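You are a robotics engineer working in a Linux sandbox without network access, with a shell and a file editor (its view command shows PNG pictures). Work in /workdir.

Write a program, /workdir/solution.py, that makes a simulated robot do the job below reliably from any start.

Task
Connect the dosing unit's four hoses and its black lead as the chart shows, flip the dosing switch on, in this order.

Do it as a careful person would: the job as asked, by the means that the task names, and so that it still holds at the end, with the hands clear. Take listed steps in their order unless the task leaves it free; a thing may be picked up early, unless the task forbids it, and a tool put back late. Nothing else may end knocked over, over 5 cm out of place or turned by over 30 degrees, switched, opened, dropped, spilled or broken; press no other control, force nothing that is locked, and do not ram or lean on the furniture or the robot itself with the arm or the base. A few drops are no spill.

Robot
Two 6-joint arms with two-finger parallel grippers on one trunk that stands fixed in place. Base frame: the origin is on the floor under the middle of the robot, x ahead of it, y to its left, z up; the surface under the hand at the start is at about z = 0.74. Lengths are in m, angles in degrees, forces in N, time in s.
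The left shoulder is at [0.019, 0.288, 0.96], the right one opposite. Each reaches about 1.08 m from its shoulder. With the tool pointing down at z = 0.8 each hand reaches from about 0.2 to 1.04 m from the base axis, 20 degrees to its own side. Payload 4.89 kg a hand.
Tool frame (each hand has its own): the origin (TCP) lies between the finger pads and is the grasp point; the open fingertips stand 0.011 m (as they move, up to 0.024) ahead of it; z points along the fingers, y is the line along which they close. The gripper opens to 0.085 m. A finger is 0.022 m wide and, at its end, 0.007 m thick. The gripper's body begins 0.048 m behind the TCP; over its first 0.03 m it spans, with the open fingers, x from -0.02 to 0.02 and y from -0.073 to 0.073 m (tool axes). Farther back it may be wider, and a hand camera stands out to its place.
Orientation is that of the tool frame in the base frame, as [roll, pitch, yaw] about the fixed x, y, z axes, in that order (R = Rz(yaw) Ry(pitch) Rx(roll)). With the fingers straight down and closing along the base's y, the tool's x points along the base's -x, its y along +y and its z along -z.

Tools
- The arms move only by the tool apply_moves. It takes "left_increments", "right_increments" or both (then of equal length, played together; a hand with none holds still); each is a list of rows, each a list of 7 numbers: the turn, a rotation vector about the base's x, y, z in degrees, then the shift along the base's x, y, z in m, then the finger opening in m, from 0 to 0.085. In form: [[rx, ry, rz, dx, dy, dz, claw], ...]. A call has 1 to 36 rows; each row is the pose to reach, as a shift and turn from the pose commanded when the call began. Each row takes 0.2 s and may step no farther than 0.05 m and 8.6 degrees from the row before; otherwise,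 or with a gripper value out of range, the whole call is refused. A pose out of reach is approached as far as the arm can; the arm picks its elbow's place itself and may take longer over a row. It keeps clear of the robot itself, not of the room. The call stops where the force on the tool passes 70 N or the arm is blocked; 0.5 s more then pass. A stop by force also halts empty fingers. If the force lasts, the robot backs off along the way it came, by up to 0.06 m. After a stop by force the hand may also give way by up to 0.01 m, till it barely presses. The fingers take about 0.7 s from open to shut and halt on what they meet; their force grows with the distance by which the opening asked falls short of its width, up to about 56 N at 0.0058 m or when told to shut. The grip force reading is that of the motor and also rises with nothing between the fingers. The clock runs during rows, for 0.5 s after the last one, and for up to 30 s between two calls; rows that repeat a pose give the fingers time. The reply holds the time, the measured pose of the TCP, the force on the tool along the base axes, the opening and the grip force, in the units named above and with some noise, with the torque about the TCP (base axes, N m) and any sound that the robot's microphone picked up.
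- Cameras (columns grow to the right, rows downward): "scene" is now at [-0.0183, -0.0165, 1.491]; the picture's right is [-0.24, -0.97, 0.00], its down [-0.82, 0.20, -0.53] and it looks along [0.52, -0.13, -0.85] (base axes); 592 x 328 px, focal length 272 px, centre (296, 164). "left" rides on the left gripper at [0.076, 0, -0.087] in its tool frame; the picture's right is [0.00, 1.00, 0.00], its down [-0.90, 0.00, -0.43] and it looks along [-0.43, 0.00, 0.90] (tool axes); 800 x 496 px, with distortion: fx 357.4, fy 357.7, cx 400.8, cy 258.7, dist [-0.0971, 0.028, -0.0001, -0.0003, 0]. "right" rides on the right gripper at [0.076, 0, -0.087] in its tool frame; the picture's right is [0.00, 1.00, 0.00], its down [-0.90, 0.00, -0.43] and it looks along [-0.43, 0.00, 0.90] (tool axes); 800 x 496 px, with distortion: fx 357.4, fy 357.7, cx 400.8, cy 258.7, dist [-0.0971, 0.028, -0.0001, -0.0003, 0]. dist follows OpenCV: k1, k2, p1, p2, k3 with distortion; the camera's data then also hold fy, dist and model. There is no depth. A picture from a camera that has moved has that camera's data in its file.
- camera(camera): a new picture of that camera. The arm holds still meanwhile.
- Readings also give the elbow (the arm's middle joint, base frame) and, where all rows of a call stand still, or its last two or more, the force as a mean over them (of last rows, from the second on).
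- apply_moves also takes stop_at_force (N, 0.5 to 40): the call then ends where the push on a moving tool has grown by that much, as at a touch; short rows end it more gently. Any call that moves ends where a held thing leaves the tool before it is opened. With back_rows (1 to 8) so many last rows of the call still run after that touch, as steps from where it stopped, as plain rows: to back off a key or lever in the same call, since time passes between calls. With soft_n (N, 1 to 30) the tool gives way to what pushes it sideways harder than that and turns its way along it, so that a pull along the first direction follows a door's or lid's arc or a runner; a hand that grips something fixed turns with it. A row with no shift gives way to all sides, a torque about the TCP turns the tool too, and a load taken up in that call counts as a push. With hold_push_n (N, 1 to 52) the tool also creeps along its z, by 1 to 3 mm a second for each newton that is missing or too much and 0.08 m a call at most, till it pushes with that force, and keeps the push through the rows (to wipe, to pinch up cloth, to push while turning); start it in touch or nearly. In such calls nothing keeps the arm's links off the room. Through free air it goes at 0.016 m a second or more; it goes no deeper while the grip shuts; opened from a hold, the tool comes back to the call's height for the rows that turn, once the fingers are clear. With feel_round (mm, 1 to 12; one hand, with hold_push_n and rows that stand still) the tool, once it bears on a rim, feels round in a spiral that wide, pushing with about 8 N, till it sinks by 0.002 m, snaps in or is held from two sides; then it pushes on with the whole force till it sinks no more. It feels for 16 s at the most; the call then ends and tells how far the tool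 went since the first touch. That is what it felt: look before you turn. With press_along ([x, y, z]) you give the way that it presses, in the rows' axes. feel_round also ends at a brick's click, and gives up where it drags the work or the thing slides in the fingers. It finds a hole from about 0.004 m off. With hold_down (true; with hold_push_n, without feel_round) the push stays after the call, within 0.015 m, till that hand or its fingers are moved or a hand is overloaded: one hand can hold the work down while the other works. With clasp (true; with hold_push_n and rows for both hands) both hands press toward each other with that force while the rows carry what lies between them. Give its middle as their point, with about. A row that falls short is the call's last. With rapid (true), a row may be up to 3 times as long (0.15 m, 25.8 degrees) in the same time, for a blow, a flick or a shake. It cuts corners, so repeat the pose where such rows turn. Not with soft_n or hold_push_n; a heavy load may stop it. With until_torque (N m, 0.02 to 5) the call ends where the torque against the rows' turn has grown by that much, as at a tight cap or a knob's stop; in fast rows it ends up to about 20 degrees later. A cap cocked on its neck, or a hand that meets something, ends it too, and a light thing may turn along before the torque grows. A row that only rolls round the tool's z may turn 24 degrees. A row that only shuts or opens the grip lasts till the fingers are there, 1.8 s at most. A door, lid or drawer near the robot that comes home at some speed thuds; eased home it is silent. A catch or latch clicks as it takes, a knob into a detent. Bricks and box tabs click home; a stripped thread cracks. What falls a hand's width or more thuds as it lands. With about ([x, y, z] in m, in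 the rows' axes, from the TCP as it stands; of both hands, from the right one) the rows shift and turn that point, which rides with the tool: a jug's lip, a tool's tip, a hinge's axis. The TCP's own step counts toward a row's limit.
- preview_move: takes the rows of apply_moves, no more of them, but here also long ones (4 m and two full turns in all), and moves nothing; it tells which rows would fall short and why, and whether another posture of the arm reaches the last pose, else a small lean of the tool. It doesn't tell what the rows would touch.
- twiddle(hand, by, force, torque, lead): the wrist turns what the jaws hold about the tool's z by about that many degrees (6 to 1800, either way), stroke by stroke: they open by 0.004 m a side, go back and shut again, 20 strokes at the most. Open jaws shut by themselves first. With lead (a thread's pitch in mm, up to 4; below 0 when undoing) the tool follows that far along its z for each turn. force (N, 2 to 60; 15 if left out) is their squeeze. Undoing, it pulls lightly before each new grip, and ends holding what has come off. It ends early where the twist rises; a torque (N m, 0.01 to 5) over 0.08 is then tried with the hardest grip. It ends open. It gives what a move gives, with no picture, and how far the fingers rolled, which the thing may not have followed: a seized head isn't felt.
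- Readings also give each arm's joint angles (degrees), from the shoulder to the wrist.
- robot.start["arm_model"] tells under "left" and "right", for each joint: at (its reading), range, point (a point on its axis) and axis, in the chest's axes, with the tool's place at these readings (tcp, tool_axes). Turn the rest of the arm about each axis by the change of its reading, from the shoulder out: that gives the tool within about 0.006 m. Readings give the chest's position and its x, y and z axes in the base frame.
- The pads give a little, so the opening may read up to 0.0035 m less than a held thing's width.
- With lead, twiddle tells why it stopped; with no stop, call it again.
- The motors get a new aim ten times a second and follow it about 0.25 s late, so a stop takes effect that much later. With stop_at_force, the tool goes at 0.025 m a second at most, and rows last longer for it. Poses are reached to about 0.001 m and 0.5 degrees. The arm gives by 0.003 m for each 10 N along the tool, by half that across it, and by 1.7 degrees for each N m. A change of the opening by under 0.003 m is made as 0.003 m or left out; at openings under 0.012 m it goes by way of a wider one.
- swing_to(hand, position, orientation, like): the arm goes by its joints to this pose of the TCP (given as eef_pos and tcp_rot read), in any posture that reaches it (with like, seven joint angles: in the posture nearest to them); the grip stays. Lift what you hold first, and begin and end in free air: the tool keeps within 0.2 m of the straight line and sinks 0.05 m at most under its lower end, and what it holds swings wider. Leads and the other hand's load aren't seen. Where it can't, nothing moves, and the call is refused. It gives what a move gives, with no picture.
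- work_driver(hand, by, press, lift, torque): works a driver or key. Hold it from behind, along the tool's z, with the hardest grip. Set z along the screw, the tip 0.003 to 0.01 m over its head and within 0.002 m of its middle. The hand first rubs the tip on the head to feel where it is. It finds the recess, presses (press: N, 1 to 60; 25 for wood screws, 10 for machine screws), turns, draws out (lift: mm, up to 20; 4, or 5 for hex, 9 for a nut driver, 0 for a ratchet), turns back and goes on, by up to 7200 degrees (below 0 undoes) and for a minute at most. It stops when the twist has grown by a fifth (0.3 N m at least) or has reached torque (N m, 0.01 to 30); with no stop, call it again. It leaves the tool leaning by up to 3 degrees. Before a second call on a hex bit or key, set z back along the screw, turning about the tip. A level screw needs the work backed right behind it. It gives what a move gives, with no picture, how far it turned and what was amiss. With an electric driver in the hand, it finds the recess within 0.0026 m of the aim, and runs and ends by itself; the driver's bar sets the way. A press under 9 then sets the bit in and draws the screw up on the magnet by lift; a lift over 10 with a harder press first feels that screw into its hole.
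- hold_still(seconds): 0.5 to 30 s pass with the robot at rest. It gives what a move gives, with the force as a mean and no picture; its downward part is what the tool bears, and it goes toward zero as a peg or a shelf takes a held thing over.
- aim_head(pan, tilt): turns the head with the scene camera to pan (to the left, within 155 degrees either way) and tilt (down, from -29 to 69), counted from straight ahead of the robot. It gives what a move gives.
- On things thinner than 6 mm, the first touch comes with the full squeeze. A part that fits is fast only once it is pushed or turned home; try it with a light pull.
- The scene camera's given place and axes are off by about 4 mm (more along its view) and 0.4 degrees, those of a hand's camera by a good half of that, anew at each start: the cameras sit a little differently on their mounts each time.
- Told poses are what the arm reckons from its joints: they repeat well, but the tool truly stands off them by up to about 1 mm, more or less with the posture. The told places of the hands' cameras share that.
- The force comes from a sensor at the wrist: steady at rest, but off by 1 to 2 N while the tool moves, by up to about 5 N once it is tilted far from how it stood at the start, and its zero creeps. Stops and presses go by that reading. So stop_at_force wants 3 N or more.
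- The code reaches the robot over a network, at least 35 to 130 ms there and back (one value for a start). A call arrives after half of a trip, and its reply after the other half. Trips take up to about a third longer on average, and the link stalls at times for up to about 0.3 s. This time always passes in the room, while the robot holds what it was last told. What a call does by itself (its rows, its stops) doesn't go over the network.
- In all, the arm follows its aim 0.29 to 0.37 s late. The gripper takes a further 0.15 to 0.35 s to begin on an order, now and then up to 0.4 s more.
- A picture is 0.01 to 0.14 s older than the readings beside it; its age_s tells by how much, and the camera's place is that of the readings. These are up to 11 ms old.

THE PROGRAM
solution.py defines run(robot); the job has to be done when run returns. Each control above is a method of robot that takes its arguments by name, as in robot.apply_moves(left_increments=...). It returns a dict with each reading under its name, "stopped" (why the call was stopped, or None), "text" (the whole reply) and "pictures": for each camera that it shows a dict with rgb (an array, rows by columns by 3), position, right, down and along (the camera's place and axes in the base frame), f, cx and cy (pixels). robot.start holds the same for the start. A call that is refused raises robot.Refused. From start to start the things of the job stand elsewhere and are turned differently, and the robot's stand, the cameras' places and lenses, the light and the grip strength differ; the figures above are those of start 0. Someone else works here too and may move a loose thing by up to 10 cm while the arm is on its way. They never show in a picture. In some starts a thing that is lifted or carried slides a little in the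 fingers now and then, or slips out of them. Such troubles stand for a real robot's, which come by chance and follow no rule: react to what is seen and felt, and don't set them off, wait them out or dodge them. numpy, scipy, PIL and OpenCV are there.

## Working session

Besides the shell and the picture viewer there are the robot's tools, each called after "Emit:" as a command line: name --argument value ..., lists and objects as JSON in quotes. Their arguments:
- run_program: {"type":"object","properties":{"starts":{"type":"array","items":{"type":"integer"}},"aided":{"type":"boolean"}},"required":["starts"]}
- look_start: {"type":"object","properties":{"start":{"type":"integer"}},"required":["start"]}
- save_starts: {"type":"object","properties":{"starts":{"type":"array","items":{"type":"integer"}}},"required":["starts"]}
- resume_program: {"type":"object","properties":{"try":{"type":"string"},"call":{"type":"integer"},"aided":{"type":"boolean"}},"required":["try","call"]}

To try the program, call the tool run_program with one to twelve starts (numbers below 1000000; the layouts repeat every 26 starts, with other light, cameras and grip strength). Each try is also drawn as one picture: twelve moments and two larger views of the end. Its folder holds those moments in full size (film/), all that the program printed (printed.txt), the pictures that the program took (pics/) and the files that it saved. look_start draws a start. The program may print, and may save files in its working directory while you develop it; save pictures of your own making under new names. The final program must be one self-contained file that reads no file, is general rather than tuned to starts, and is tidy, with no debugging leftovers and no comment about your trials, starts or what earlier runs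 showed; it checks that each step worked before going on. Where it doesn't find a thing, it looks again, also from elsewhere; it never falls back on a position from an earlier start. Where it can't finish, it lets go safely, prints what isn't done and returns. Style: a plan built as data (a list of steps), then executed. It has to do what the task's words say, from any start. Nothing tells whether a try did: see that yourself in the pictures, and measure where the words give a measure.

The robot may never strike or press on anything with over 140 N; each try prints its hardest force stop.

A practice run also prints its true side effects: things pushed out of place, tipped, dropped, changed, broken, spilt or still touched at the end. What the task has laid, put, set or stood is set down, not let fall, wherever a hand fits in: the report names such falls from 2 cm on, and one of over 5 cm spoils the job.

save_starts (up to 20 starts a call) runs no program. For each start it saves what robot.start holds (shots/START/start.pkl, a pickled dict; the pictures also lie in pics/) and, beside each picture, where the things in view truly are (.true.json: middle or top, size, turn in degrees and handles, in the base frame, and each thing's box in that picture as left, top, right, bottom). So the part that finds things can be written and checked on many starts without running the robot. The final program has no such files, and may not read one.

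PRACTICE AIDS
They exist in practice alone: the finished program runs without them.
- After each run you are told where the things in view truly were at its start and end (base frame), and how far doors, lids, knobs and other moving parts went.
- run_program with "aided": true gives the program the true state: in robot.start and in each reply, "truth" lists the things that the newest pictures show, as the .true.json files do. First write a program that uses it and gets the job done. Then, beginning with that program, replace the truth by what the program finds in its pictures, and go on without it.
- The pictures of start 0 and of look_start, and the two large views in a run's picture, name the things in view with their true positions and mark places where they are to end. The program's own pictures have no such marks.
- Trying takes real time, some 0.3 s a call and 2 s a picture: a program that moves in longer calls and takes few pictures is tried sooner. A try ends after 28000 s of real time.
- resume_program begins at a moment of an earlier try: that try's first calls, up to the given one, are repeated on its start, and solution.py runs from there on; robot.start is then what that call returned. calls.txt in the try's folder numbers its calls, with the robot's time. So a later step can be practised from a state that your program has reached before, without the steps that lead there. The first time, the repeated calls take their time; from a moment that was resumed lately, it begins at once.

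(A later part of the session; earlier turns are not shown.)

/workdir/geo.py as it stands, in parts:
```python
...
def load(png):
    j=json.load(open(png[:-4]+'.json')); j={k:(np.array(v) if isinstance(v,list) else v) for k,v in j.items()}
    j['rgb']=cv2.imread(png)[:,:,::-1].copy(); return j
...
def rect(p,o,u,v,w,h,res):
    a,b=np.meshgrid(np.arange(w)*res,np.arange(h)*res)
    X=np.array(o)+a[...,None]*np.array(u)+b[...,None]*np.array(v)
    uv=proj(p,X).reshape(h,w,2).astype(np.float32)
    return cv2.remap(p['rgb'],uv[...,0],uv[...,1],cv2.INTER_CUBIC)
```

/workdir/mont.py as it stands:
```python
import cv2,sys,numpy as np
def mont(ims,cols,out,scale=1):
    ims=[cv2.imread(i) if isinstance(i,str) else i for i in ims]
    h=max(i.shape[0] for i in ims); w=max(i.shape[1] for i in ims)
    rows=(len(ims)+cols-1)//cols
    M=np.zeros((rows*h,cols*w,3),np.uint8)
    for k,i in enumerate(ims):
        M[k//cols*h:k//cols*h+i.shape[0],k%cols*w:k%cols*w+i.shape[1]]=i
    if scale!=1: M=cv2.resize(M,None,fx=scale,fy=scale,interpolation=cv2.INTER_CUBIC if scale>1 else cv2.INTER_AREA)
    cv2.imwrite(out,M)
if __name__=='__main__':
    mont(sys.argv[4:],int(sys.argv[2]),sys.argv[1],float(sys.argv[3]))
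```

View /workdir/v/a.png

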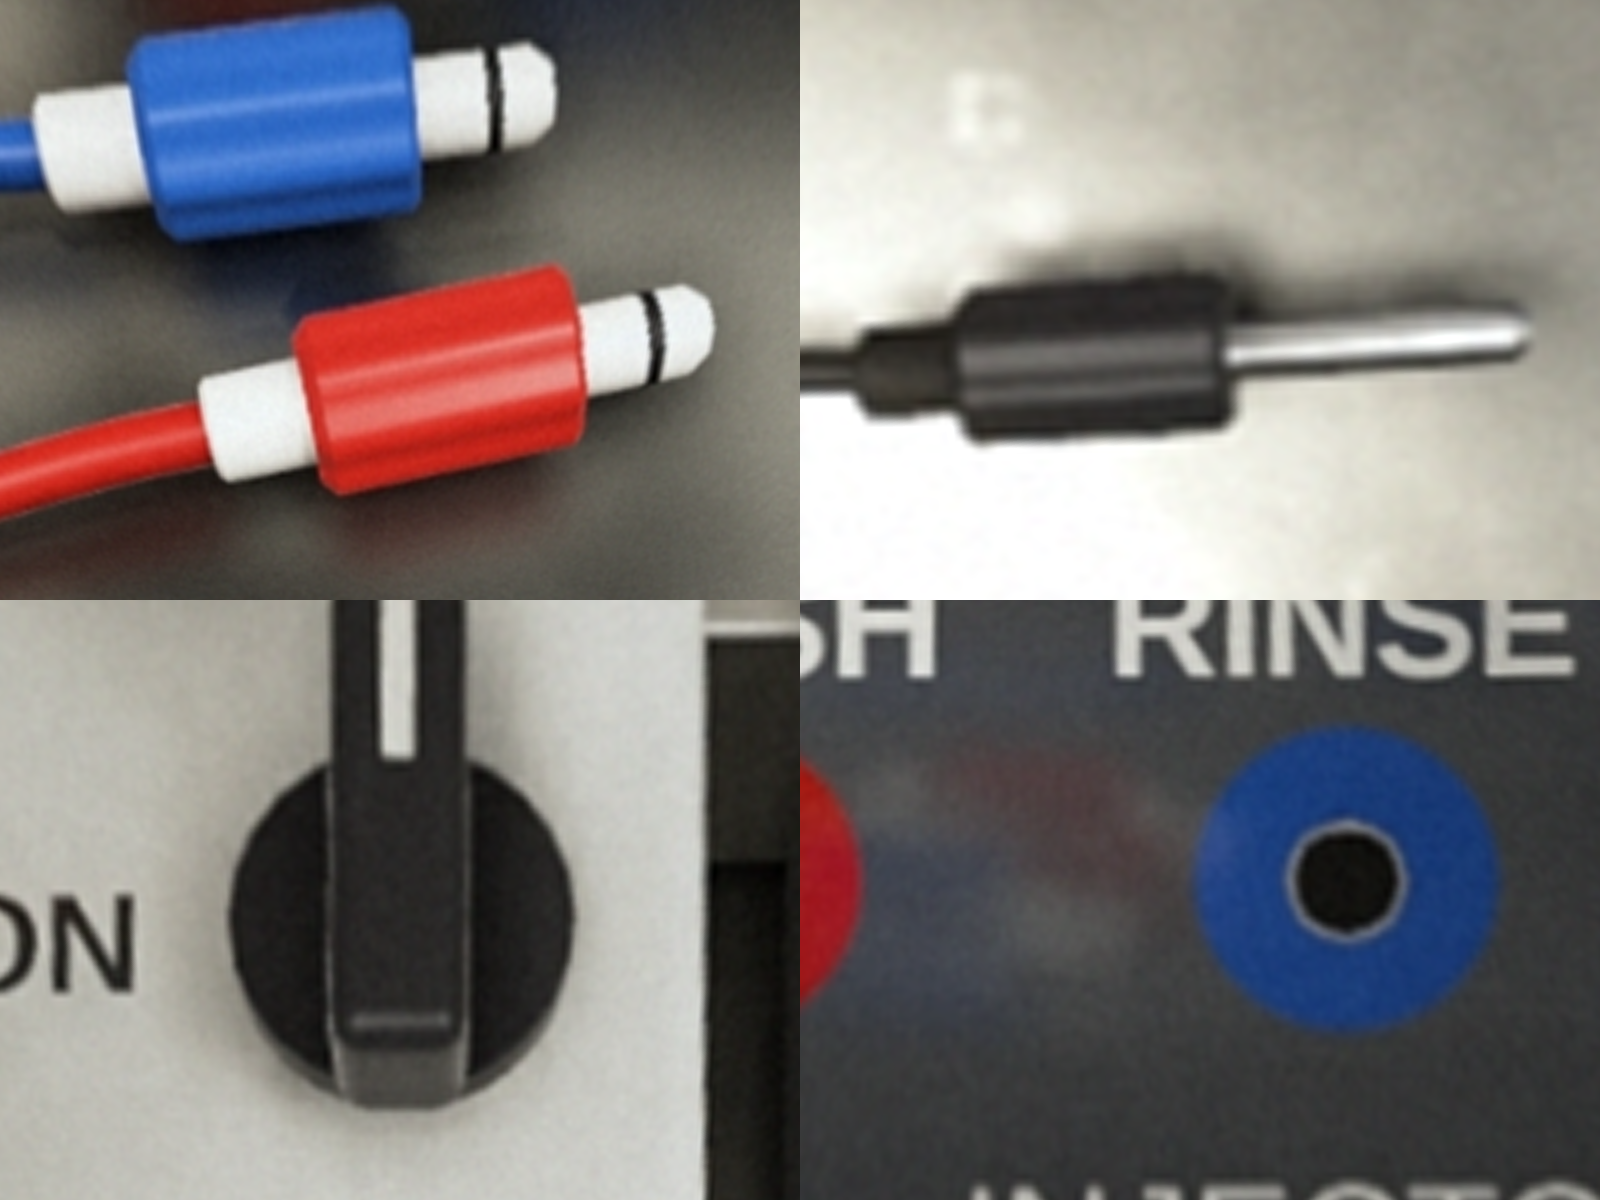

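```bash
cd /workdir; cat > exp_base.py <<'E'
import numpy as np, cv2, pickle
from scipy.spatial.transform import Rotation as Rot
np.set_printoptions(precision=4,suppress=True,linewidth=200)
def pose(r, h):
    return np.array(r[h+'_eef_pos'], float), Rot.from_euler('xyz', r[h+'_tcp_rot'], degrees=True)

def tool(yaw, tilt):
    return Rot.from_euler('z', yaw, degrees=True)*Rot.from_euler('y', -tilt, degrees=True)*Rot.from_euler('xyz',[180,0,180],degrees=True)

class B:
    def __init__(s, robot):
        s.robot=robot; s.r=robot.start; s.n=0; s.truth=robot.start.get('truth')
    def show(s,h,tag=''):
        r=s.r
        std=('clock','left_','right_','chest','head','left joints','right joints')
        print(tag,r['clock'],h,r[h+'_eef_pos'],r[h+'_tcp_rot'],'F',r[h+'_force'],'M',r[h+'_moment'],'w',r[h+'_grip_width'],r[h+'_grip_force'],r['stopped'],[l for l in r['text'].split('\n') if not l.startswith(std)])
    def go(s,h,p,R,claw,step=0.03,astep=7,hold=0,**kw):
        p0,R0=pose(s.r,h)
        d=np.array(p)-p0; w=np.degrees((R*R0.inv()).as_rotvec())
        n=max(1,int(np.ceil(max(np.linalg.norm(d)/step,np.linalg.norm(w)/astep))))
        rows=[[*(w*k/n),*(d*k/n),claw] for k in range(1,n+1)]
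        rows+=rows[-1:]*hold
        s.r=s.robot.apply_moves(**{h+'_increments':rows},**kw)
        s.show(h,'go')
    def rel(s,h,d,claw,n=1,**kw):
        rows=[[0,0,0,*(np.array(d)*k/n),claw] for k in range(1,n+1)]
        s.r=s.robot.apply_moves(**{h+'_increments':rows},**kw)
        s.show(h,'rel')
    def pic(s,c):
        r=s.robot.camera(camera=c)
        s.truth=r.get('truth')
        return r
E
cat exp_base.py > solution.py; cat >> solution.py <<'E'
TILT=20
def offs(yaw):
    # body centre -> TCP
    t=np.radians(TILT)
    f=np.array([np.cos(np.radians(yaw)),np.sin(np.radians(yaw)),0])
    return f*(-0.0235*np.sin(t)-0.001)+np.array([0,0,0.0235*np.cos(t)+0.011*np.sin(t)-0.007])
def pick(b,h,c,yaw):
    f=np.array([np.cos(np.radians(yaw)),np.sin(np.radians(yaw)),0])
    p=np.array(c)-0.002*f+offs(yaw); p[2]=0.7485+offs(yaw)[2]
    b.go(h,p+[0,0,0.1],tool(yaw,TILT),0.035)
    b.go(h,p+[0,0,0.02],tool(yaw,TILT),0.035)
    b.pic(h)
    b.go(h,p,tool(yaw,TILT),0.035,step=0.01,stop_at_force=6)
    b.pic(h)
    b.rel(h,[0,0,0],0.0)
    b.pic(h)
    b.rel(h,[0,0,0.08],0.0,n=4)
    b.pic(h)
def plug(b,h,s):
    p=np.array(s)-[0.0275,0,0]+offs(0)
    b.go(h,p+[-0.05,0,0.03],tool(0,TILT),0)
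    b.pic(h)
    b.go(h,p+[-0.008,0,0.0],tool(0,TILT),0,hold=1)
    b.pic(h); print(b.truth)
    b.rel(h,[0.014,0,0],0,n=7,stop_at_force=5)
    b.pic(h)
    for k in range(8):
        b.rel(h,[0.002,0,0],0,n=1)
        if b.r[h+'_force'][0]<-40: break
    b.pic(h); print(b.truth)
    b.rel(h,[-0.004,0,0],0,n=2)
    b.rel(h,[0,0,0],0.03)
    b.rel(h,[-0.02,0,0.06],0.03,n=3)
    b.pic(h)
    b.go(h,[0.36,0.15,1.0],tool(0,0),0.085)
    b.pic(h); b.pic('scene')
def run(robot):
    b=B(robot)
    b.go('left',[0.40,0.15,1.0],tool(0,0),0.085)
    pick(b,'left',[0.321,0.276,0.748],88)
    plug(b,'left',[0.503,0.244,0.785])
E
```

```text
(no output)
```

Emit:
run_program --starts '[0]' --aided true

```text
start 0: the program ran to its end; ended at 35 s after 32 calls; force stops 0; side effects: none; picture: runs/005_start0/film.png
truly, at the start (base frame, m): red hose middle [0.405, -0.058, 0.747]; red coupling middle [0.475, 0.158, 0.749], turned 153.0 degrees; red coupling middle [0.416, -0.286, 0.748], turned 12.0 degrees; blue hose middle [0.418, -0.037, 0.744]; blue coupling middle [0.408, 0.196, 0.748], turned -1.0 degrees; blue coupling middle [0.442, -0.27, 0.748], turned 11.0 degrees; red hose middle [0.313, 0.043, 0.744]; red coupling middle [0.321, 0.276, 0.748], turned -2.0 degrees; red coupling middle [0.306, -0.191, 0.748], turned 178.0 degrees; blue hose middle [0.362, -0.17, 0.744]; blue coupling middle [0.386, 0.063, 0.748], turned -2.0 degrees; blue coupling middle [0.332, -0.402, 0.748], turned 173.0 degrees; black lead middle [0.274, -0.067, 0.744]; black plug middle [0.258, 0.174, 0.748], turned -176.0 degrees; black plug middle [0.289, -0.308, 0.748], turned 4.0 degrees; dosing switch middle [0.566, -0.164, 0.857], turned to 0.0 degrees (shut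 0.0, open 90.0)
truly, at the end (base frame, m): red hose middle [0.405, -0.058, 0.747]; red coupling middle [0.475, 0.158, 0.749], turned 153.0 degrees; red coupling middle [0.416, -0.286, 0.748], turned 12.0 degrees; blue hose middle [0.418, -0.037, 0.744]; blue coupling middle [0.408, 0.196, 0.748], turned -1.0 degrees; blue coupling middle [0.442, -0.27, 0.748], turned 11.0 degrees; red hose middle [0.342, 0.101, 0.755]; red coupling middle [0.49, 0.245, 0.784], turned -69.0 degrees; red coupling middle [0.294, -0.118, 0.749], turned -176.0 degrees; blue hose middle [0.362, -0.17, 0.744]; blue coupling middle [0.386, 0.063, 0.748], turned -2.0 degrees; blue coupling middle [0.332, -0.402, 0.748], turned 173.0 degrees; black lead middle [0.274, -0.067, 0.744]; black plug middle [0.257, 0.174, 0.748], turned -176.0 degrees; black plug middle [0.289, -0.308, 0.748], turned 4.0 degrees; dosing switch middle [0.566, -0.164, 0.857], turned to 0.0 degrees (shut 0.0, open 90.0)
truly, parts that move: dosing switch turns from 0 (shut) to 90 (open) degrees: 0 at the start, 0 to 0 on the way, 0 at the end
.748], [0.439, -0.246, 0.748], [0.439, -0.246, 0.748], [0.407, 0.172, 0.748]], 'top_z': 0.749}, {'name': 'blue coupling', 'centre': [0.408, 0.196, 0.748], 'size': [0.017, 0.017, 0.051], 'yaw': -1.0, 'tilt': 90, 'foot_top_z': [0.74, 0.757]}, {'name': 'blue coupling', 'centre': [0.442, -0.27, 0.748], 'size': [0.017, 0.017, 0.051], 'yaw': 11.0, 'tilt': 90, 'foot_top_z': [0.74, 0.757]}, {'name': 'red hose', 'centre': [0.342, 0.101, 0.755], 'corners': [[0.292, -0.095, 0.749], [0.292, -0.095, 0.749], [0.467, 0.245, 0.784], [0.439, 0.242, 0.781]], 'top_z': 0.784}, {'name': 'red coupling', 'centre': [0.49, 0.245, 0.784], 'size': [0.017, 0.017, 0.051], 'yaw': -71.0, 'tilt': 91, 'foot_top_z':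 [0.775, 0.794]}, {'name': 'red coupling', 'centre': [0.294, -0.118, 0.749], 'size': [0.017, 0.017, 0.051], 'yaw': -176.0, 'tilt': 90, 'foot_top_z': [0.739, 0.758]}, {'name': 'blue hose', 'centre': [0.362, -0.17, 0.744], 'corners': [[0.335, -0.378, 0.748], [0.335, -0.378, 0.748], [0.385, 0.039, 0.748], [0.385, 0.039, 0.748]], 'top_z': 0.749}, {'name': 'blue coupling', 'centre': [0.386, 0.063, 0.748], 'size': [0.017, 0.017, 0.051], 'yaw': -2.0, 'tilt': 90, 'foot_top_z': [0.74, 0.757]}, {'name': 'blue coupling', 'centre': [0.332, -0.402, 0.748], 'size': [0.017, 0.017, 0.051], 'yaw': 173.0, 'tilt': 90, 'foot_top_z': [0.74, 0.757]}, {'name': 'black lead', 'centre': [0.274, -0.067, 0.744], 'corners': [[0.26, 0.142, 0.749], [0.287, -0.277, 0.749], [0.287, -0.277, 0.749], [0.26, 0.142, 0.749]], 'top_z': 0.749}, {'name': 'black plug', 'centre': [0.257, 0.174, 0.748], 'size': [0.017, 0.017, 0.067], 'yaw': -176.0, 'tilt': 90, 'foot_top_z': [0.74, 0.757]}, {'name': 'black plug', 'centre': [0.289, -0.308, 0.748], 'size': [0.017, 0.017, 0.067], 'yaw': 4.0, 'tilt': 90, 'foot_top_z': [0.74, 0.757]}, {'name': 'dosing switch', 'centre': [0.566, -0.164, 0.857], 'handles': [[0.565, -0.164, 0.862]], 'moves': 'turns', 'axis': [0.0, 0.0, 1.0], 'pivot': [0.565, -0.164, 0.846], 'now': 0.0, 'shut_open': [0.0, 90.0]}]
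rel 29.2 left [0.4796, 0.2447, 0.8031] [179.5, 18.9, 179.9] F [-15.1, 2.5, -0.4] M [0.19, 0.2, 0.15] w 0.0168 55.7 None []
rel 31.0 left [0.4796, 0.2448, 0.8031] [179.5, 18.8, 179.9] F [-0.8, -0.9, -0.3] M [0.11, -0.14, 0.04] w 0.0304 0.1 None []
rel 32.4 left [0.4644, 0.2441, 0.8633] [179.8, 19.8, 180.0] F [-0.7, -1.2, -0.7] M [0.16, -0.14, 0.05] w 0.0304 0.0 None []
go 34.7 left [0.3594, 0.1497, 1.0009] [-180.0, -0.1, -179.9] F [0.3, -0.2, -0.2] M [0.04, 0.04, -0.01] w 0.0851 0.1 None []
```

```bash
cd /workdir; grep -v "^\[{" runs/005_start0/printed.txt | cut -c1-260;  python3 mont.py v/a.png 3 0.75 $(ls runs/005_start0/pics/*.png | grep -v 000_ )
```

```text
go 2.2 left [0.3996, 0.1501, 1.0001] [180.0, 0.1, 180.0] F [0.1, -0.2, 0.3] M [0.05, 0.03, 0.0] w 0.0851 0.0 None []
go 5.5 left [0.3211, 0.2651, 0.8673] [-180.0, 19.8, -92.2] F [-0.3, -0.6, 0.1] M [0.09, -0.04, -0.03] w 0.0356 0.2 None []
go 6.9 left [0.3205, 0.265, 0.7876] [179.9, 19.9, -91.8] F [-0.3, -0.4, 0.0] M [0.06, -0.03, -0.01] w 0.0356 0.0 None []
go 8.9 left [0.3204, 0.2648, 0.7669] [180.0, 20.3, -91.8] F [-0.1, -0.3, 0.0] M [0.05, -0.01, -0.02] w 0.0356 0.0 None []
rel 10.6 left [0.3204, 0.2647, 0.7669] [-179.9, 20.3, -91.8] F [0.0, 0.1, 0.1] M [0.0, 0.0, -0.01] w 0.0168 55.7 None []
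rel 12.5 left [0.3205, 0.2648, 0.8473] [180.0, 20.3, -91.7] F [-0.1, 0.0, -0.7] M [0.03, -0.01, -0.03] w 0.0168 55.6 None []
go 16.1 left [0.417, 0.2438, 0.8336] [-179.7, 20.2, 179.9] F [-0.6, -1.4, -0.4] M [0.17, -0.13, 0.1] w 0.0172 56.2 None []
go 17.7 left [0.4576, 0.2443, 0.8035] [-179.8, 19.8, 179.9] F [-1.0, -1.1, -0.4] M [0.12, -0.18, 0.07] w 0.0172 55.4 None []
rel 20.0 left [0.4708, 0.2445, 0.8036] [-179.9, 19.5, 179.9] F [-3.9, -0.2, -0.5] M [0.13, -0.07, 0.1] w 0.0168 55.6 None []
rel 21.1 left [0.4713, 0.2446, 0.8037] [180.0, 19.4, 180.0] F [-8.9, 1.4, 1.4] M [0.17, 0.0, 0.15] w 0.0168 55.7 None []
rel 22.1 left [0.4735, 0.2447, 0.8034] [-179.9, 19.3, 179.9] F [-10.8, -0.1, 1.0] M [0.17, -0.01, 0.12] w 0.0168 55.7 None []
rel 23.1 left [0.4767, 0.2447, 0.8035] [179.7, 19.4, 179.9] F [-8.2, -0.2, -0.2] M [0.19, -0.03, 0.13] w 0.0168 55.9 None []
rel 24.1 left [0.4772, 0.2445, 0.8035] [179.5, 19.4, 179.9] F [-11.9, 1.8, 1.1] M [0.21, -0.01, 0.2] w 0.0168 55.4 None []
rel 25.0 left [0.4774, 0.2444, 0.8033] [179.6, 19.2, 179.8] F [-15.2, 0.4, 2.1] M [0.13, 0.05, 0.11] w 0.0168 56.2 None []
rel 26.0 left [0.4782, 0.2446, 0.8035] [179.5, 19.0, 179.9] F [-20.5, 1.4, 3.4] M [0.17, 0.09, 0.16] w 0.0168 56.1 None []
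rel 26.9 left [0.4786, 0.2445, 0.8036] [179.5, 18.9, 179.9] F [-23.5, 2.4, 3.9] M [0.18, 0.18, 0.19] w 0.0168 55.2 None []
rel 27.9 left [0.4794, 0.2448, 0.8034] [179.5, 18.6, 179.9] F [-26.8, 2.0, 2.4] M [0.17, 0.28, 0.15] w 0.0168 56.0 None []
rel 29.2 left [0.4796, 0.2447, 0.8031] [179.5, 18.9, 179.9] F [-15.1, 2.5, -0.4] M [0.19, 0.2, 0.15] w 0.0168 55.7 None []
rel 31.0 left [0.4796, 0.2448, 0.8031] [179.5, 18.8, 179.9] F [-0.8, -0.9, -0.3] M [0.11, -0.14, 0.04] w 0.0304 0.1 None []
rel 32.4 left [0.4644, 0.2441, 0.8633] [179.8, 19.8, 180.0] F [-0.7, -1.2, -0.7] M [0.16, -0.14, 0.05] w 0.0304 0.0 None []
go 34.7 left [0.3594, 0.1497, 1.0009] [-180.0, -0.1, -179.9] F [0.3, -0.2, -0.2] M [0.04, 0.04, -0.01] w 0.0851 0.1 None []
```

View /workdir/v/a.png

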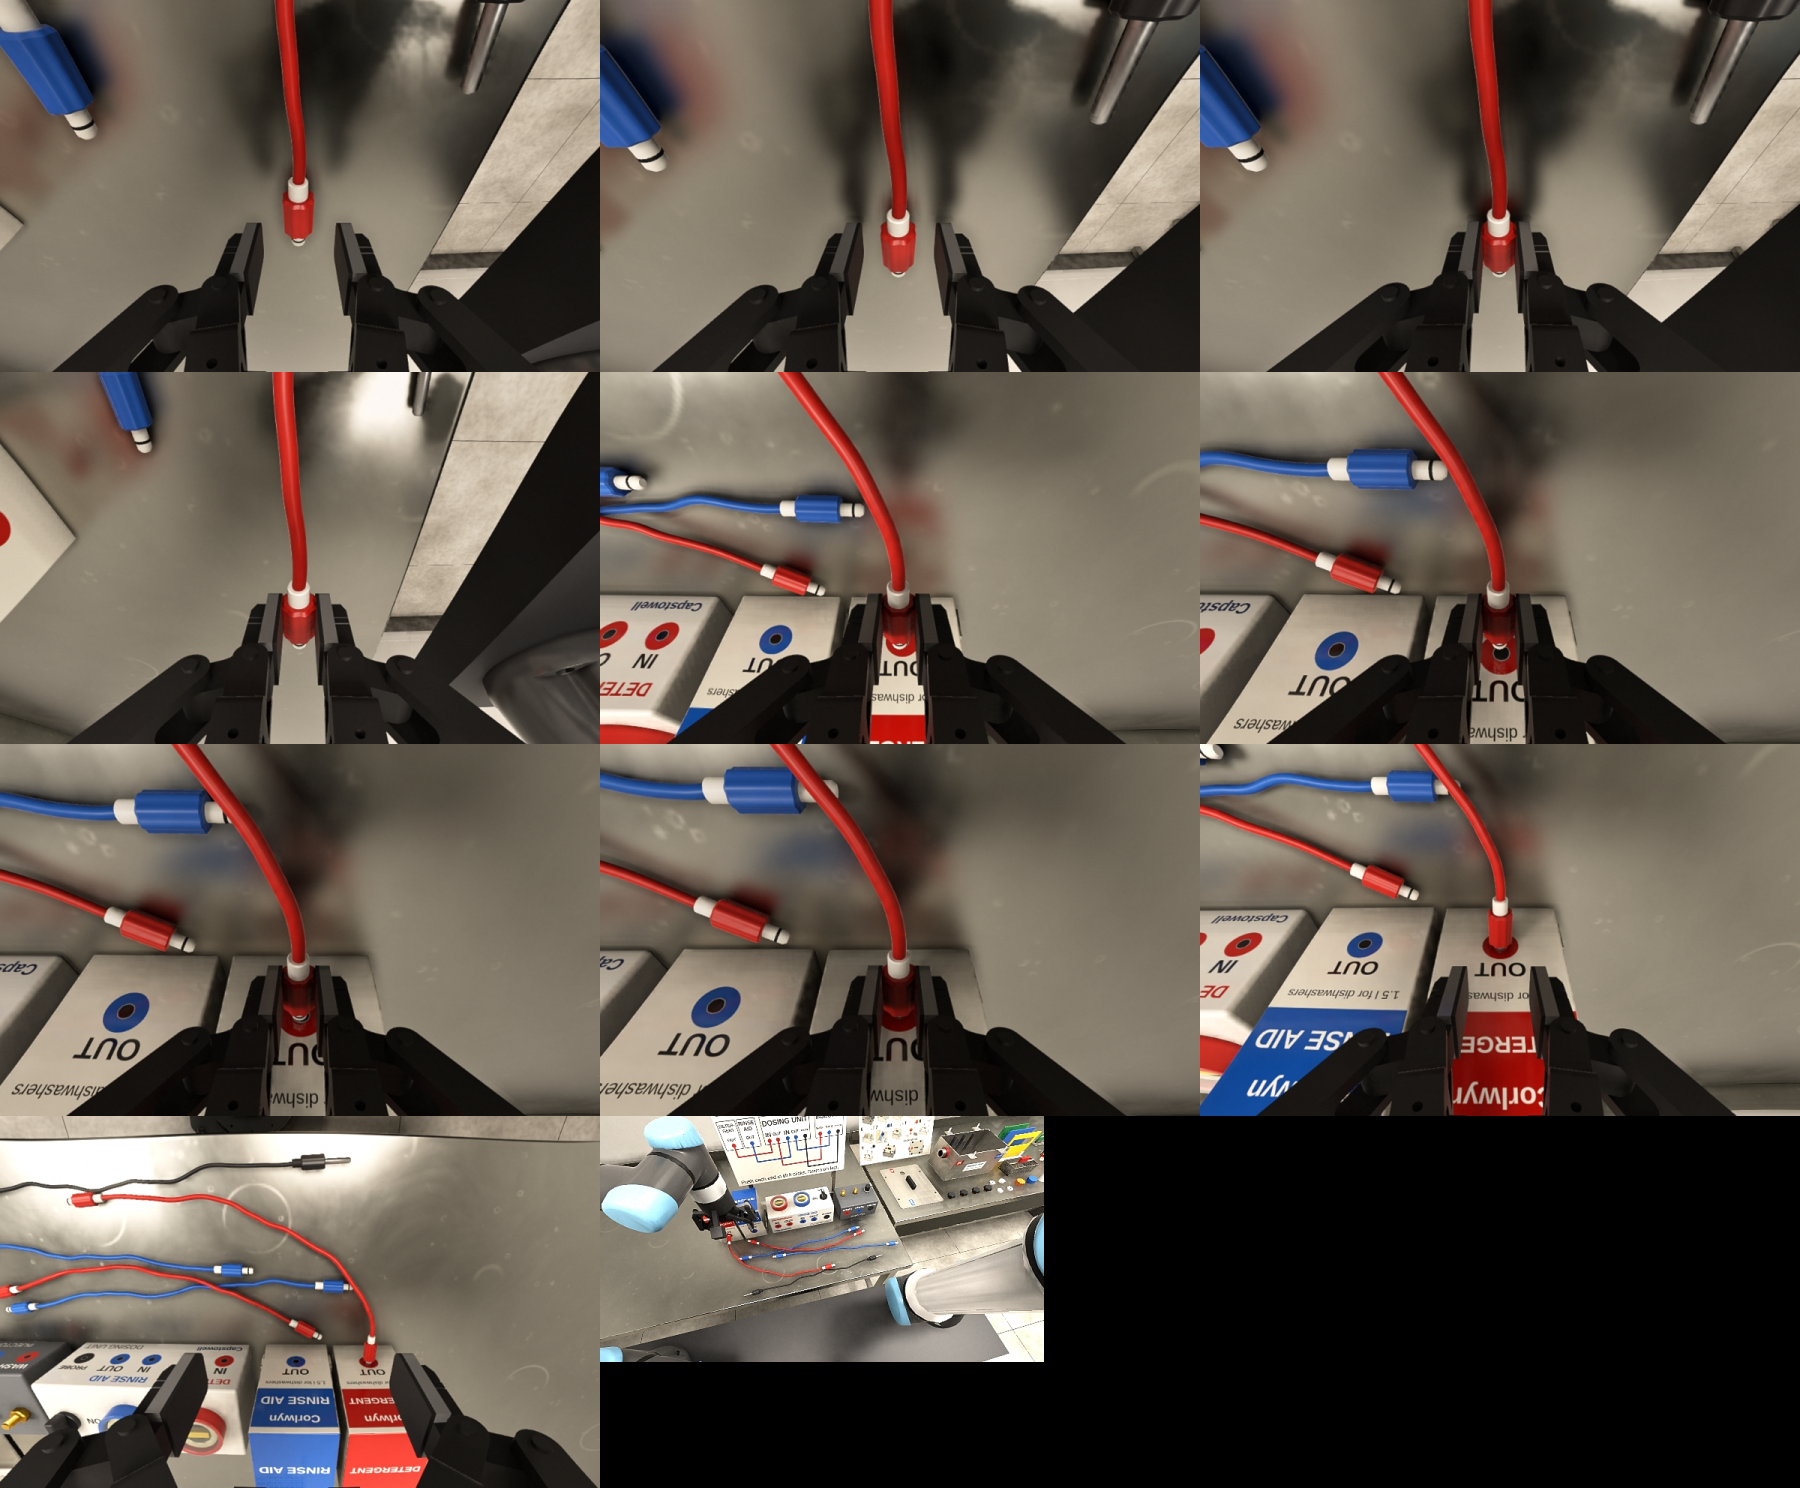

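```bash
cd /workdir; cat runs/005_start0/calls.txt | tr '\n' ';'; cat exp_base.py > solution.py; cat >> solution.py <<'E'
def run(robot):
    b=B(robot); h='left'
    b.show(h)
    b.rel(h,[0,0,0],0,n=10,hold_push_n=40,press_along=[1,0,0])
    print(b.r['text']); print([k for k in b.r])
    b.pic(h); print([t['centre'] for t in b.truth if t['name']=='red coupling'])
    for k in range(16):
        b.rel(h,[-0.002,0,0],0,n=1)
    b.pic(h); print([t['centre'] for t in b.truth if t['name']=='red coupling'])
    b.rel(h,[-0.015,0,0],0,n=1)
    b.rel(h,[0,0.002,0.002],0,n=1)
    b.rel(h,[0.04,0,0],0,n=8,stop_at_force=4)
    b.rel(h,[0,0,0],0,n=10,hold_push_n=30,press_along=[1,0,0],feel_round=5)
    print(b.r['text']); print([k for k in b.r])
    b.pic(h); print([t['centre'] for t in b.truth if t['name']=='red coupling'])
E
```

```text
1 2.2 s apply_moves;2 5.5 s apply_moves;3 6.9 s apply_moves;4 7.3 s camera;5 8.9 s apply_moves;6 9.0 s camera;7 10.6 s apply_moves;8 10.9 s camera;9 12.5 s apply_moves;10 12.6 s camera;11 16.1 s apply_moves;12 16.3 s camera;13 17.7 s apply_moves;14 17.8 s camera;15 20.0 s apply_moves;16 20.1 s camera;17 21.1 s apply_moves;18 22.1 s apply_moves;19 23.1 s apply_moves;20 24.1 s apply_moves;21 25.0 s apply_moves;22 26.0 s apply_moves;23 26.9 s apply_moves;24 27.9 s apply_moves;25 28.1 s camera;26 29.2 s apply_moves;27 31.0 s apply_moves;28 32.4 s apply_moves;29 32.5 s camera;30 34.7 s apply_moves;31 34.9 s camera;32 35.1 s camera;
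```

Emit:
resume_program --try "runs/005_start0" --call 15 --aided true

```text
start 0: the program ran to its end; ended at 48 s after 24 calls; force stops 2, the hardest at 103 N; side effects: dose red hose a is still touched; picture: runs/006_start0/film.png
truly, at the start (base frame, m): red hose middle [0.405, -0.058, 0.747]; red coupling middle [0.475, 0.158, 0.749], turned 153.0 degrees; red coupling middle [0.416, -0.286, 0.748], turned 12.0 degrees; blue hose middle [0.418, -0.037, 0.744]; blue coupling middle [0.408, 0.196, 0.748], turned -1.0 degrees; blue coupling middle [0.442, -0.27, 0.748], turned 11.0 degrees; red hose middle [0.313, 0.043, 0.744]; red coupling middle [0.321, 0.276, 0.748], turned -2.0 degrees; red coupling middle [0.306, -0.191, 0.748], turned 178.0 degrees; blue hose middle [0.362, -0.17, 0.744]; blue coupling middle [0.386, 0.063, 0.748], turned -2.0 degrees; blue coupling middle [0.332, -0.402, 0.748], turned 173.0 degrees; black lead middle [0.274, -0.067, 0.744]; black plug middle [0.258, 0.174, 0.748], turned -176.0 degrees; black plug middle [0.289, -0.308, 0.748], turned 4.0 degrees; dosing switch middle [0.566, -0.164, 0.857], turned to 0.0 degrees (shut 0.0, open 90.0)
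truly, at the end (base frame, m): red hose middle [0.405, -0.058, 0.747]; red coupling middle [0.475, 0.158, 0.749], turned 153.0 degrees; red coupling middle [0.416, -0.286, 0.748], turned 12.0 degrees; blue hose middle [0.418, -0.037, 0.744]; blue coupling middle [0.408, 0.196, 0.748], turned -1.0 degrees; blue coupling middle [0.442, -0.27, 0.748], turned 11.0 degrees; red hose middle [0.347, 0.101, 0.757]; red coupling middle [0.494, 0.248, 0.785], turned -91.0 degrees; red coupling middle [0.293, -0.118, 0.749], turned -177.0 degrees; blue hose middle [0.362, -0.17, 0.744]; blue coupling middle [0.386, 0.063, 0.748], turned -2.0 degrees; blue coupling middle [0.332, -0.402, 0.748], turned 173.0 degrees; black lead middle [0.273, -0.067, 0.744]; black plug middle [0.257, 0.174, 0.749], turned -176.0 degrees; black plug middle [0.289, -0.308, 0.749], turned 4.0 degrees; dosing switch middle [0.566, -0.164, 0.857], turned to 0.0 degrees (shut 0.0, open 90.0)
truly, parts that move: dosing switch turns from 0 (shut) to 90 (open) degrees: 0 at the start, 0 to 0 on the way, 0 at the end
n row 1 (left hand): the force on the tool changed by as much as was asked; the commanded pose now lies on the row's line, as far along as the tool got"]
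rel 47.5 left [0.4853, 0.2473, 0.8056] [-180.0, 23.1, -179.8] F [1.5, -1.7, -6.9] M [0.02, -0.63, -0.04] w 0.0165 55.3 stopped in row 10 (left hand): the force on the tool passed its limit at 103 N (the readings are from after the stop); the commanded pose is now the measured one ['the left tool went since the first touch: [0.0462, 0.0005, 0.0024]', 'stops so far: 2, the hardest at 103 N', 'stopped in row 10 (left hand): the force on the tool passed its limit at 103 N (the readings are from after the stop); the commanded pose is now the measured one']
clock: 47.5
left_eef_pos: [0.4853, 0.2473, 0.8056]
left_tcp_rot: [-180.0, 23.1, -179.8]
left_force: [1.5, -1.7, -6.9]
left_mean force: [-9.5, -1.04, -1.33]
left_moment: [0.02, -0.63, -0.04]
left_grip_width: 0.0165
left_grip_force: 55.3
left_joint angles: [6.6, 18.7, 0.0, 143.5, 185.2, 92.7, 6.2]
left_elbow: [0.195, 0.397, 1.3631]
right_eef_pos: [0.4682, -0.3087, 1.2164]
right_tcp_rot: [-180.0, 0.0, 180.0]
right_force: [0.3, 0.4, 0.3]
right_mean force: [0.05, 0.1, 0.14]
right_moment: [-0.06, 0.02, 0.0]
right_grip_width: 0.0851
right_grip_force: 0.0
right_joint angles: [-3.2, -11.2, 0.0, 89.2, 78.0, 90.0, -3.2]
right_elbow: [-0.022, -0.4081, 1.377]
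left joints allow a turn about the tool's z of: [180.0, -160.0]
the left tool went since the first touch: [0.0462, 0.0005, 0.0024]
chest position: [0.0001, 0.0002, 0.9602]
chest axes: [[1.0, 0.0, -0.0002], [0.0, 1.0, -0.0001], [0.0002, 0.0001, 1.0]]
head pan, tilt: [-13.7, 57.9]
stops so far: 2, the hardest at 103 N
stopped in row 10 (left hand): the force on the tool passed its limit at 103 N (the readings are from after the stop); the commanded pose is now the measured one
['stopped', 'text', 'clock', 'left_eef_pos', 'left_tcp_rot', 'left_force', 'left_mean force', 'left_moment', 'left_grip_width', 'left_grip_force', 'left_joint angles', 'left_elbow', 'right_eef_pos', 'right_tcp_rot', 'right_force', 'right_mean force', 'right_moment', 'right_grip_width', 'right_grip_force', 'right_joint angles', 'right_elbow', "left joints allow a turn about the tool's z of", 'the left tool went since the first touch', 'chest position', 'chest axes', 'head pan, tilt', 'stops so far', 'stopped in row 10 (left hand)', 'truth', 'pictures']
[[0.475, 0.158, 0.749], [0.416, -0.286, 0.748], [0.494, 0.248, 0.785], [0.293, -0.118, 0.749]]
```

```bash
cd /workdir; cat runs/006_start0/printed.txt | cut -c1-420 | grep -v "^right\|^left_\|^chest\|^head"; python3 mont.py v/a.png 3 0.75 $(ls runs/006_start0/pics/*.png | tail -3 )
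```

```text
 20.0 left [0.4708, 0.2447, 0.8035] [-179.9, 19.5, 179.9] F [-3.9, -0.2, -0.5] M [0.13, -0.07, 0.1] w 0.0168 55.5 None []
rel 22.8 left [0.4847, 0.2449, 0.8027] [-179.9, 20.1, 180.0] F [-8.8, -1.0, 4.8] M [0.12, -0.35, 0.07] w 0.0168 56.0 stopped in row 10 (left hand): the force on the tool passed its limit at 77 N (the readings are from after the stop); the commanded pose is now the measured one ['heard: snap', 'stops so far: 1, the hardest at 77 N', 'stopped in row 10 (left hand): the force on the tool passed its limit at 77 N (the re
clock: 22.8
left joints allow a turn about the tool's z of: [180.0, -160.0]
heard: snap
stops so far: 1, the hardest at 77 N
stopped in row 10 (left hand): the force on the tool passed its limit at 77 N (the readings are from after the stop); the commanded pose is now the measured one
['stopped', 'text', 'clock', 'left_eef_pos', 'left_tcp_rot', 'left_force', 'left_mean force', 'left_moment', 'left_grip_width', 'left_grip_force', 'left_joint angles', 'left_elbow', 'right_eef_pos', 'right_tcp_rot', 'right_force', 'right_mean force', 'right_moment', 'right_grip_width', 'right_grip_force', 'right_joint angles', 'right_elbow', "left joints allow a turn about the tool's z of", 'chest position', 'chest a
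[[0.475, 0.158, 0.749], [0.416, -0.286, 0.748], [0.494, 0.245, 0.785], [0.294, -0.118, 0.749]]
rel 23.9 left [0.4847, 0.245, 0.8027] [-179.8, 20.1, 180.0] F [4.6, -2.5, -1.5] M [0.13, -0.15, 0.03] w 0.0168 55.5 None ['stops so far: 1, the hardest at 77 N']
rel 24.9 left [0.4834, 0.245, 0.8029] [-179.8, 20.1, -179.9] F [4.8, -0.9, -2.6] M [0.14, -0.15, 0.07] w 0.0168 55.8 None ['stops so far: 1, the hardest at 77 N']
rel 25.9 left [0.4814, 0.2449, 0.8028] [-179.9, 20.1, -179.9] F [4.7, -1.3, -2.2] M [0.15, -0.16, 0.08] w 0.0168 56.0 None ['stops so far: 1, the hardest at 77 N']
rel 26.9 left [0.4795, 0.245, 0.8029] [-179.9, 20.1, -179.9] F [4.4, -1.0, -1.7] M [0.13, -0.16, 0.07] w 0.0168 55.9 None ['stops so far: 1, the hardest at 77 N']
rel 27.8 left [0.477, 0.245, 0.8029] [-179.9, 20.1, 180.0] F [3.7, -1.3, -1.8] M [0.17, -0.14, 0.07] w 0.0168 55.3 None ['stops so far: 1, the hardest at 77 N']
rel 28.8 left [0.475, 0.245, 0.8028] [-179.9, 20.1, 180.0] F [5.1, -1.2, -2.4] M [0.15, -0.1, 0.07] w 0.0168 55.5 None ['stops so far: 1, the hardest at 77 N']
rel 29.9 left [0.4727, 0.2451, 0.8029] [-179.9, 20.1, 180.0] F [5.1, -1.4, -2.6] M [0.18, -0.11, 0.08] w 0.0168 55.5 None ['stops so far: 1, the hardest at 77 N']
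rel 30.8 left [0.4715, 0.2451, 0.8029] [-179.9, 20.1, -179.9] F [4.5, -1.0, -2.0] M [0.18, -0.14, 0.09] w 0.0168 55.8 None ['stops so far: 1, the hardest at 77 N']
rel 31.8 left [0.4691, 0.2451, 0.8029] [-179.9, 20.1, 180.0] F [5.2, -1.4, -2.7] M [0.17, -0.15, 0.07] w 0.0168 56.0 None ['stops so far: 1, the hardest at 77 N']
rel 32.8 left [0.4675, 0.2452, 0.803] [-179.9, 20.1, 180.0] F [4.9, -1.2, -2.3] M [0.17, -0.14, 0.08] w 0.0168 55.8 None ['stops so far: 1, the hardest at 77 N']
rel 33.7 left [0.4655, 0.2451, 0.8028] [-179.9, 20.1, 180.0] F [5.0, -1.5, -1.9] M [0.21, -0.17, 0.09] w 0.0168 55.7 None ['stops so far: 1, the hardest at 77 N']
rel 34.7 left [0.4632, 0.2452, 0.8028] [-179.9, 20.1, 180.0] F [4.7, -1.3, -1.7] M [0.18, -0.16, 0.09] w 0.0168 55.9 None ['stops so far: 1, the hardest at 77 N']
rel 35.7 left [0.4609, 0.2453, 0.8029] [-179.9, 20.1, 180.0] F [4.6, -1.3, -0.9] M [0.18, -0.15, 0.07] w 0.0168 55.6 None ['stops so far: 1, the hardest at 77 N']
rel 36.6 left [0.4592, 0.2452, 0.8029] [-179.9, 20.1, 180.0] F [5.1, -1.0, -1.0] M [0.21, -0.12, 0.1] w 0.0168 55.8 None ['stops so far: 1, the hardest at 77 N']
rel 37.6 left [0.4566, 0.2453, 0.8029] [-179.9, 20.1, 180.0] F [4.2, -1.1, -1.5] M [0.17, -0.16, 0.08] w 0.0168 55.9 None ['stops so far: 1, the hardest at 77 N']
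rel 38.6 left [0.4552, 0.2452, 0.8028] [-179.9, 20.1, 180.0] F [4.0, -0.4, -1.6] M [0.14, -0.15, 0.07] w 0.0168 55.7 None ['stops so far: 1, the hardest at 77 N']
[[0.475, 0.158, 0.749], [0.416, -0.286, 0.748], [0.465, 0.245, 0.785], [0.293, -0.118, 0.749]]
rel 39.8 left [0.4395, 0.2448, 0.8029] [-179.9, 20.1, 180.0] F [5.8, -0.6, -4.0] M [0.14, -0.09, 0.08] w 0.0168 55.7 None ['stops so far: 1, the hardest at 77 N']
rel 40.8 left [0.4386, 0.2462, 0.8033] [-179.7, 19.8, 179.8] F [2.2, -4.0, -6.0] M [0.12, -0.04, -0.06] w 0.0168 55.8 None ['stops so far: 1, the hardest at 77 N']
rel 41.5 left [0.4384, 0.2463, 0.8033] [-179.8, 19.8, -180.0] F [0.5, -2.0, -5.2] M [0.14, -0.05, 0.03] w 0.0168 55.6 stopped in row 1 (left hand): the force on the tool changed by as much as was asked; the commanded pose now lies on the row's line, as far along as the tool got ['stops so far: 1, the hardest at 77 N', "stopped in row 1 (left hand): the force on the tool changed by as much as was asked; the commanded 
rel 47.5 left [0.4853, 0.2473, 0.8056] [-180.0, 23.1, -179.8] F [1.5, -1.7, -6.9] M [0.02, -0.63, -0.04] w 0.0165 55.3 stopped in row 10 (left hand): the force on the tool passed its limit at 103 N (the readings are from after the stop); the commanded pose is now the measured one ['the left tool went since the first touch: [0.0462, 0.0005, 0.0024]', 'stops so far: 2, the hardest at 103 N', 'stopped in row 10 (left ha
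clock: 47.5
left joints allow a turn about the tool's z of: [180.0, -160.0]
the left tool went since the first touch: [0.0462, 0.0005, 0.0024]
stops so far: 2, the hardest at 103 N
stopped in row 10 (left hand): the force on the tool passed its limit at 103 N (the readings are from after the stop); the commanded pose is now the measured one
['stopped', 'text', 'clock', 'left_eef_pos', 'left_tcp_rot', 'left_force', 'left_mean force', 'left_moment', 'left_grip_width', 'left_grip_force', 'left_joint angles', 'left_elbow', 'right_eef_pos', 'right_tcp_rot', 'right_force', 'right_mean force', 'right_moment', 'right_grip_width', 'right_grip_force', 'right_joint angles', 'right_elbow', "left joints allow a turn about the tool's z of", 'the left tool went since 
[[0.475, 0.158, 0.749], [0.416, -0.286, 0.748], [0.494, 0.248, 0.785], [0.293, -0.118, 0.749]]
```

View /workdir/v/a.png

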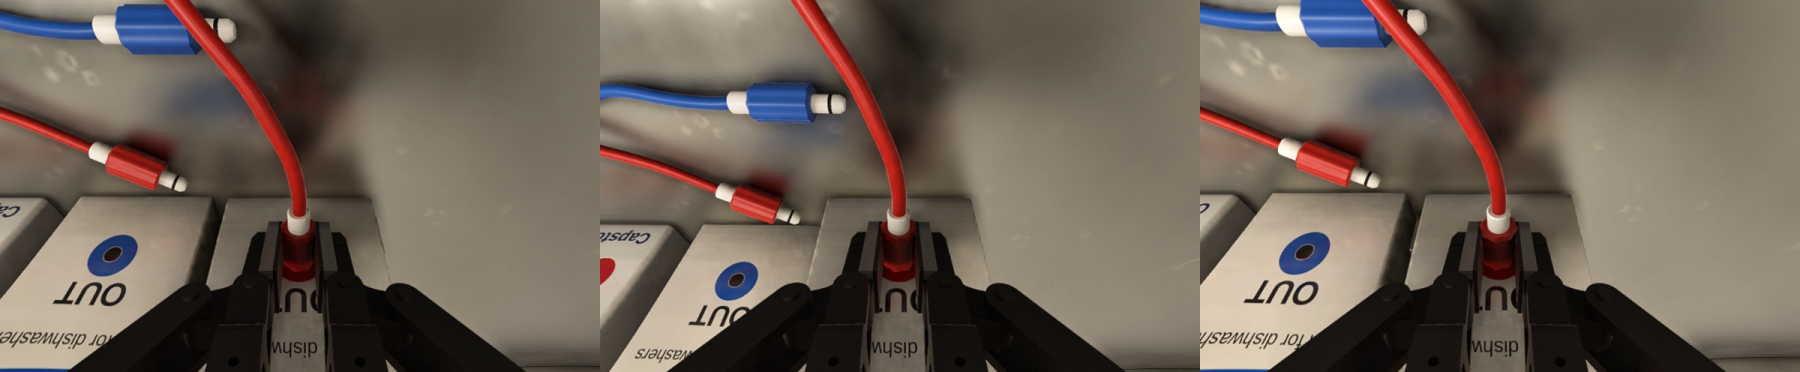

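```bash
cd /workdir; python3 -c "
from geo import *
from mont import mont
ims=[]
for s in range(26):
    t=json.load(open(f'shots/{s}/pics/000_scene.true.json'))['things']
    sw=[x['pivot'] for x in t if 'pivot' in x][0]
    p=load(f'shots/{s}/pics/000_left.png')
    im=rect(p,(sw[0]+0.10,sw[1]+0.52,0.89),(0,-1,0),(-1,0,0),440,240,0.001)[:,:,::-1].copy()
    cv2.line(im,(0,162),(440,162),(0,255,0),1)
    cv2.putText(im,str(s),(5,20),0,0.7,(0,255,255),2)
    ims.append(im)
mont(ims,4,'v/a.png')
"
```

```text
(no output)
```

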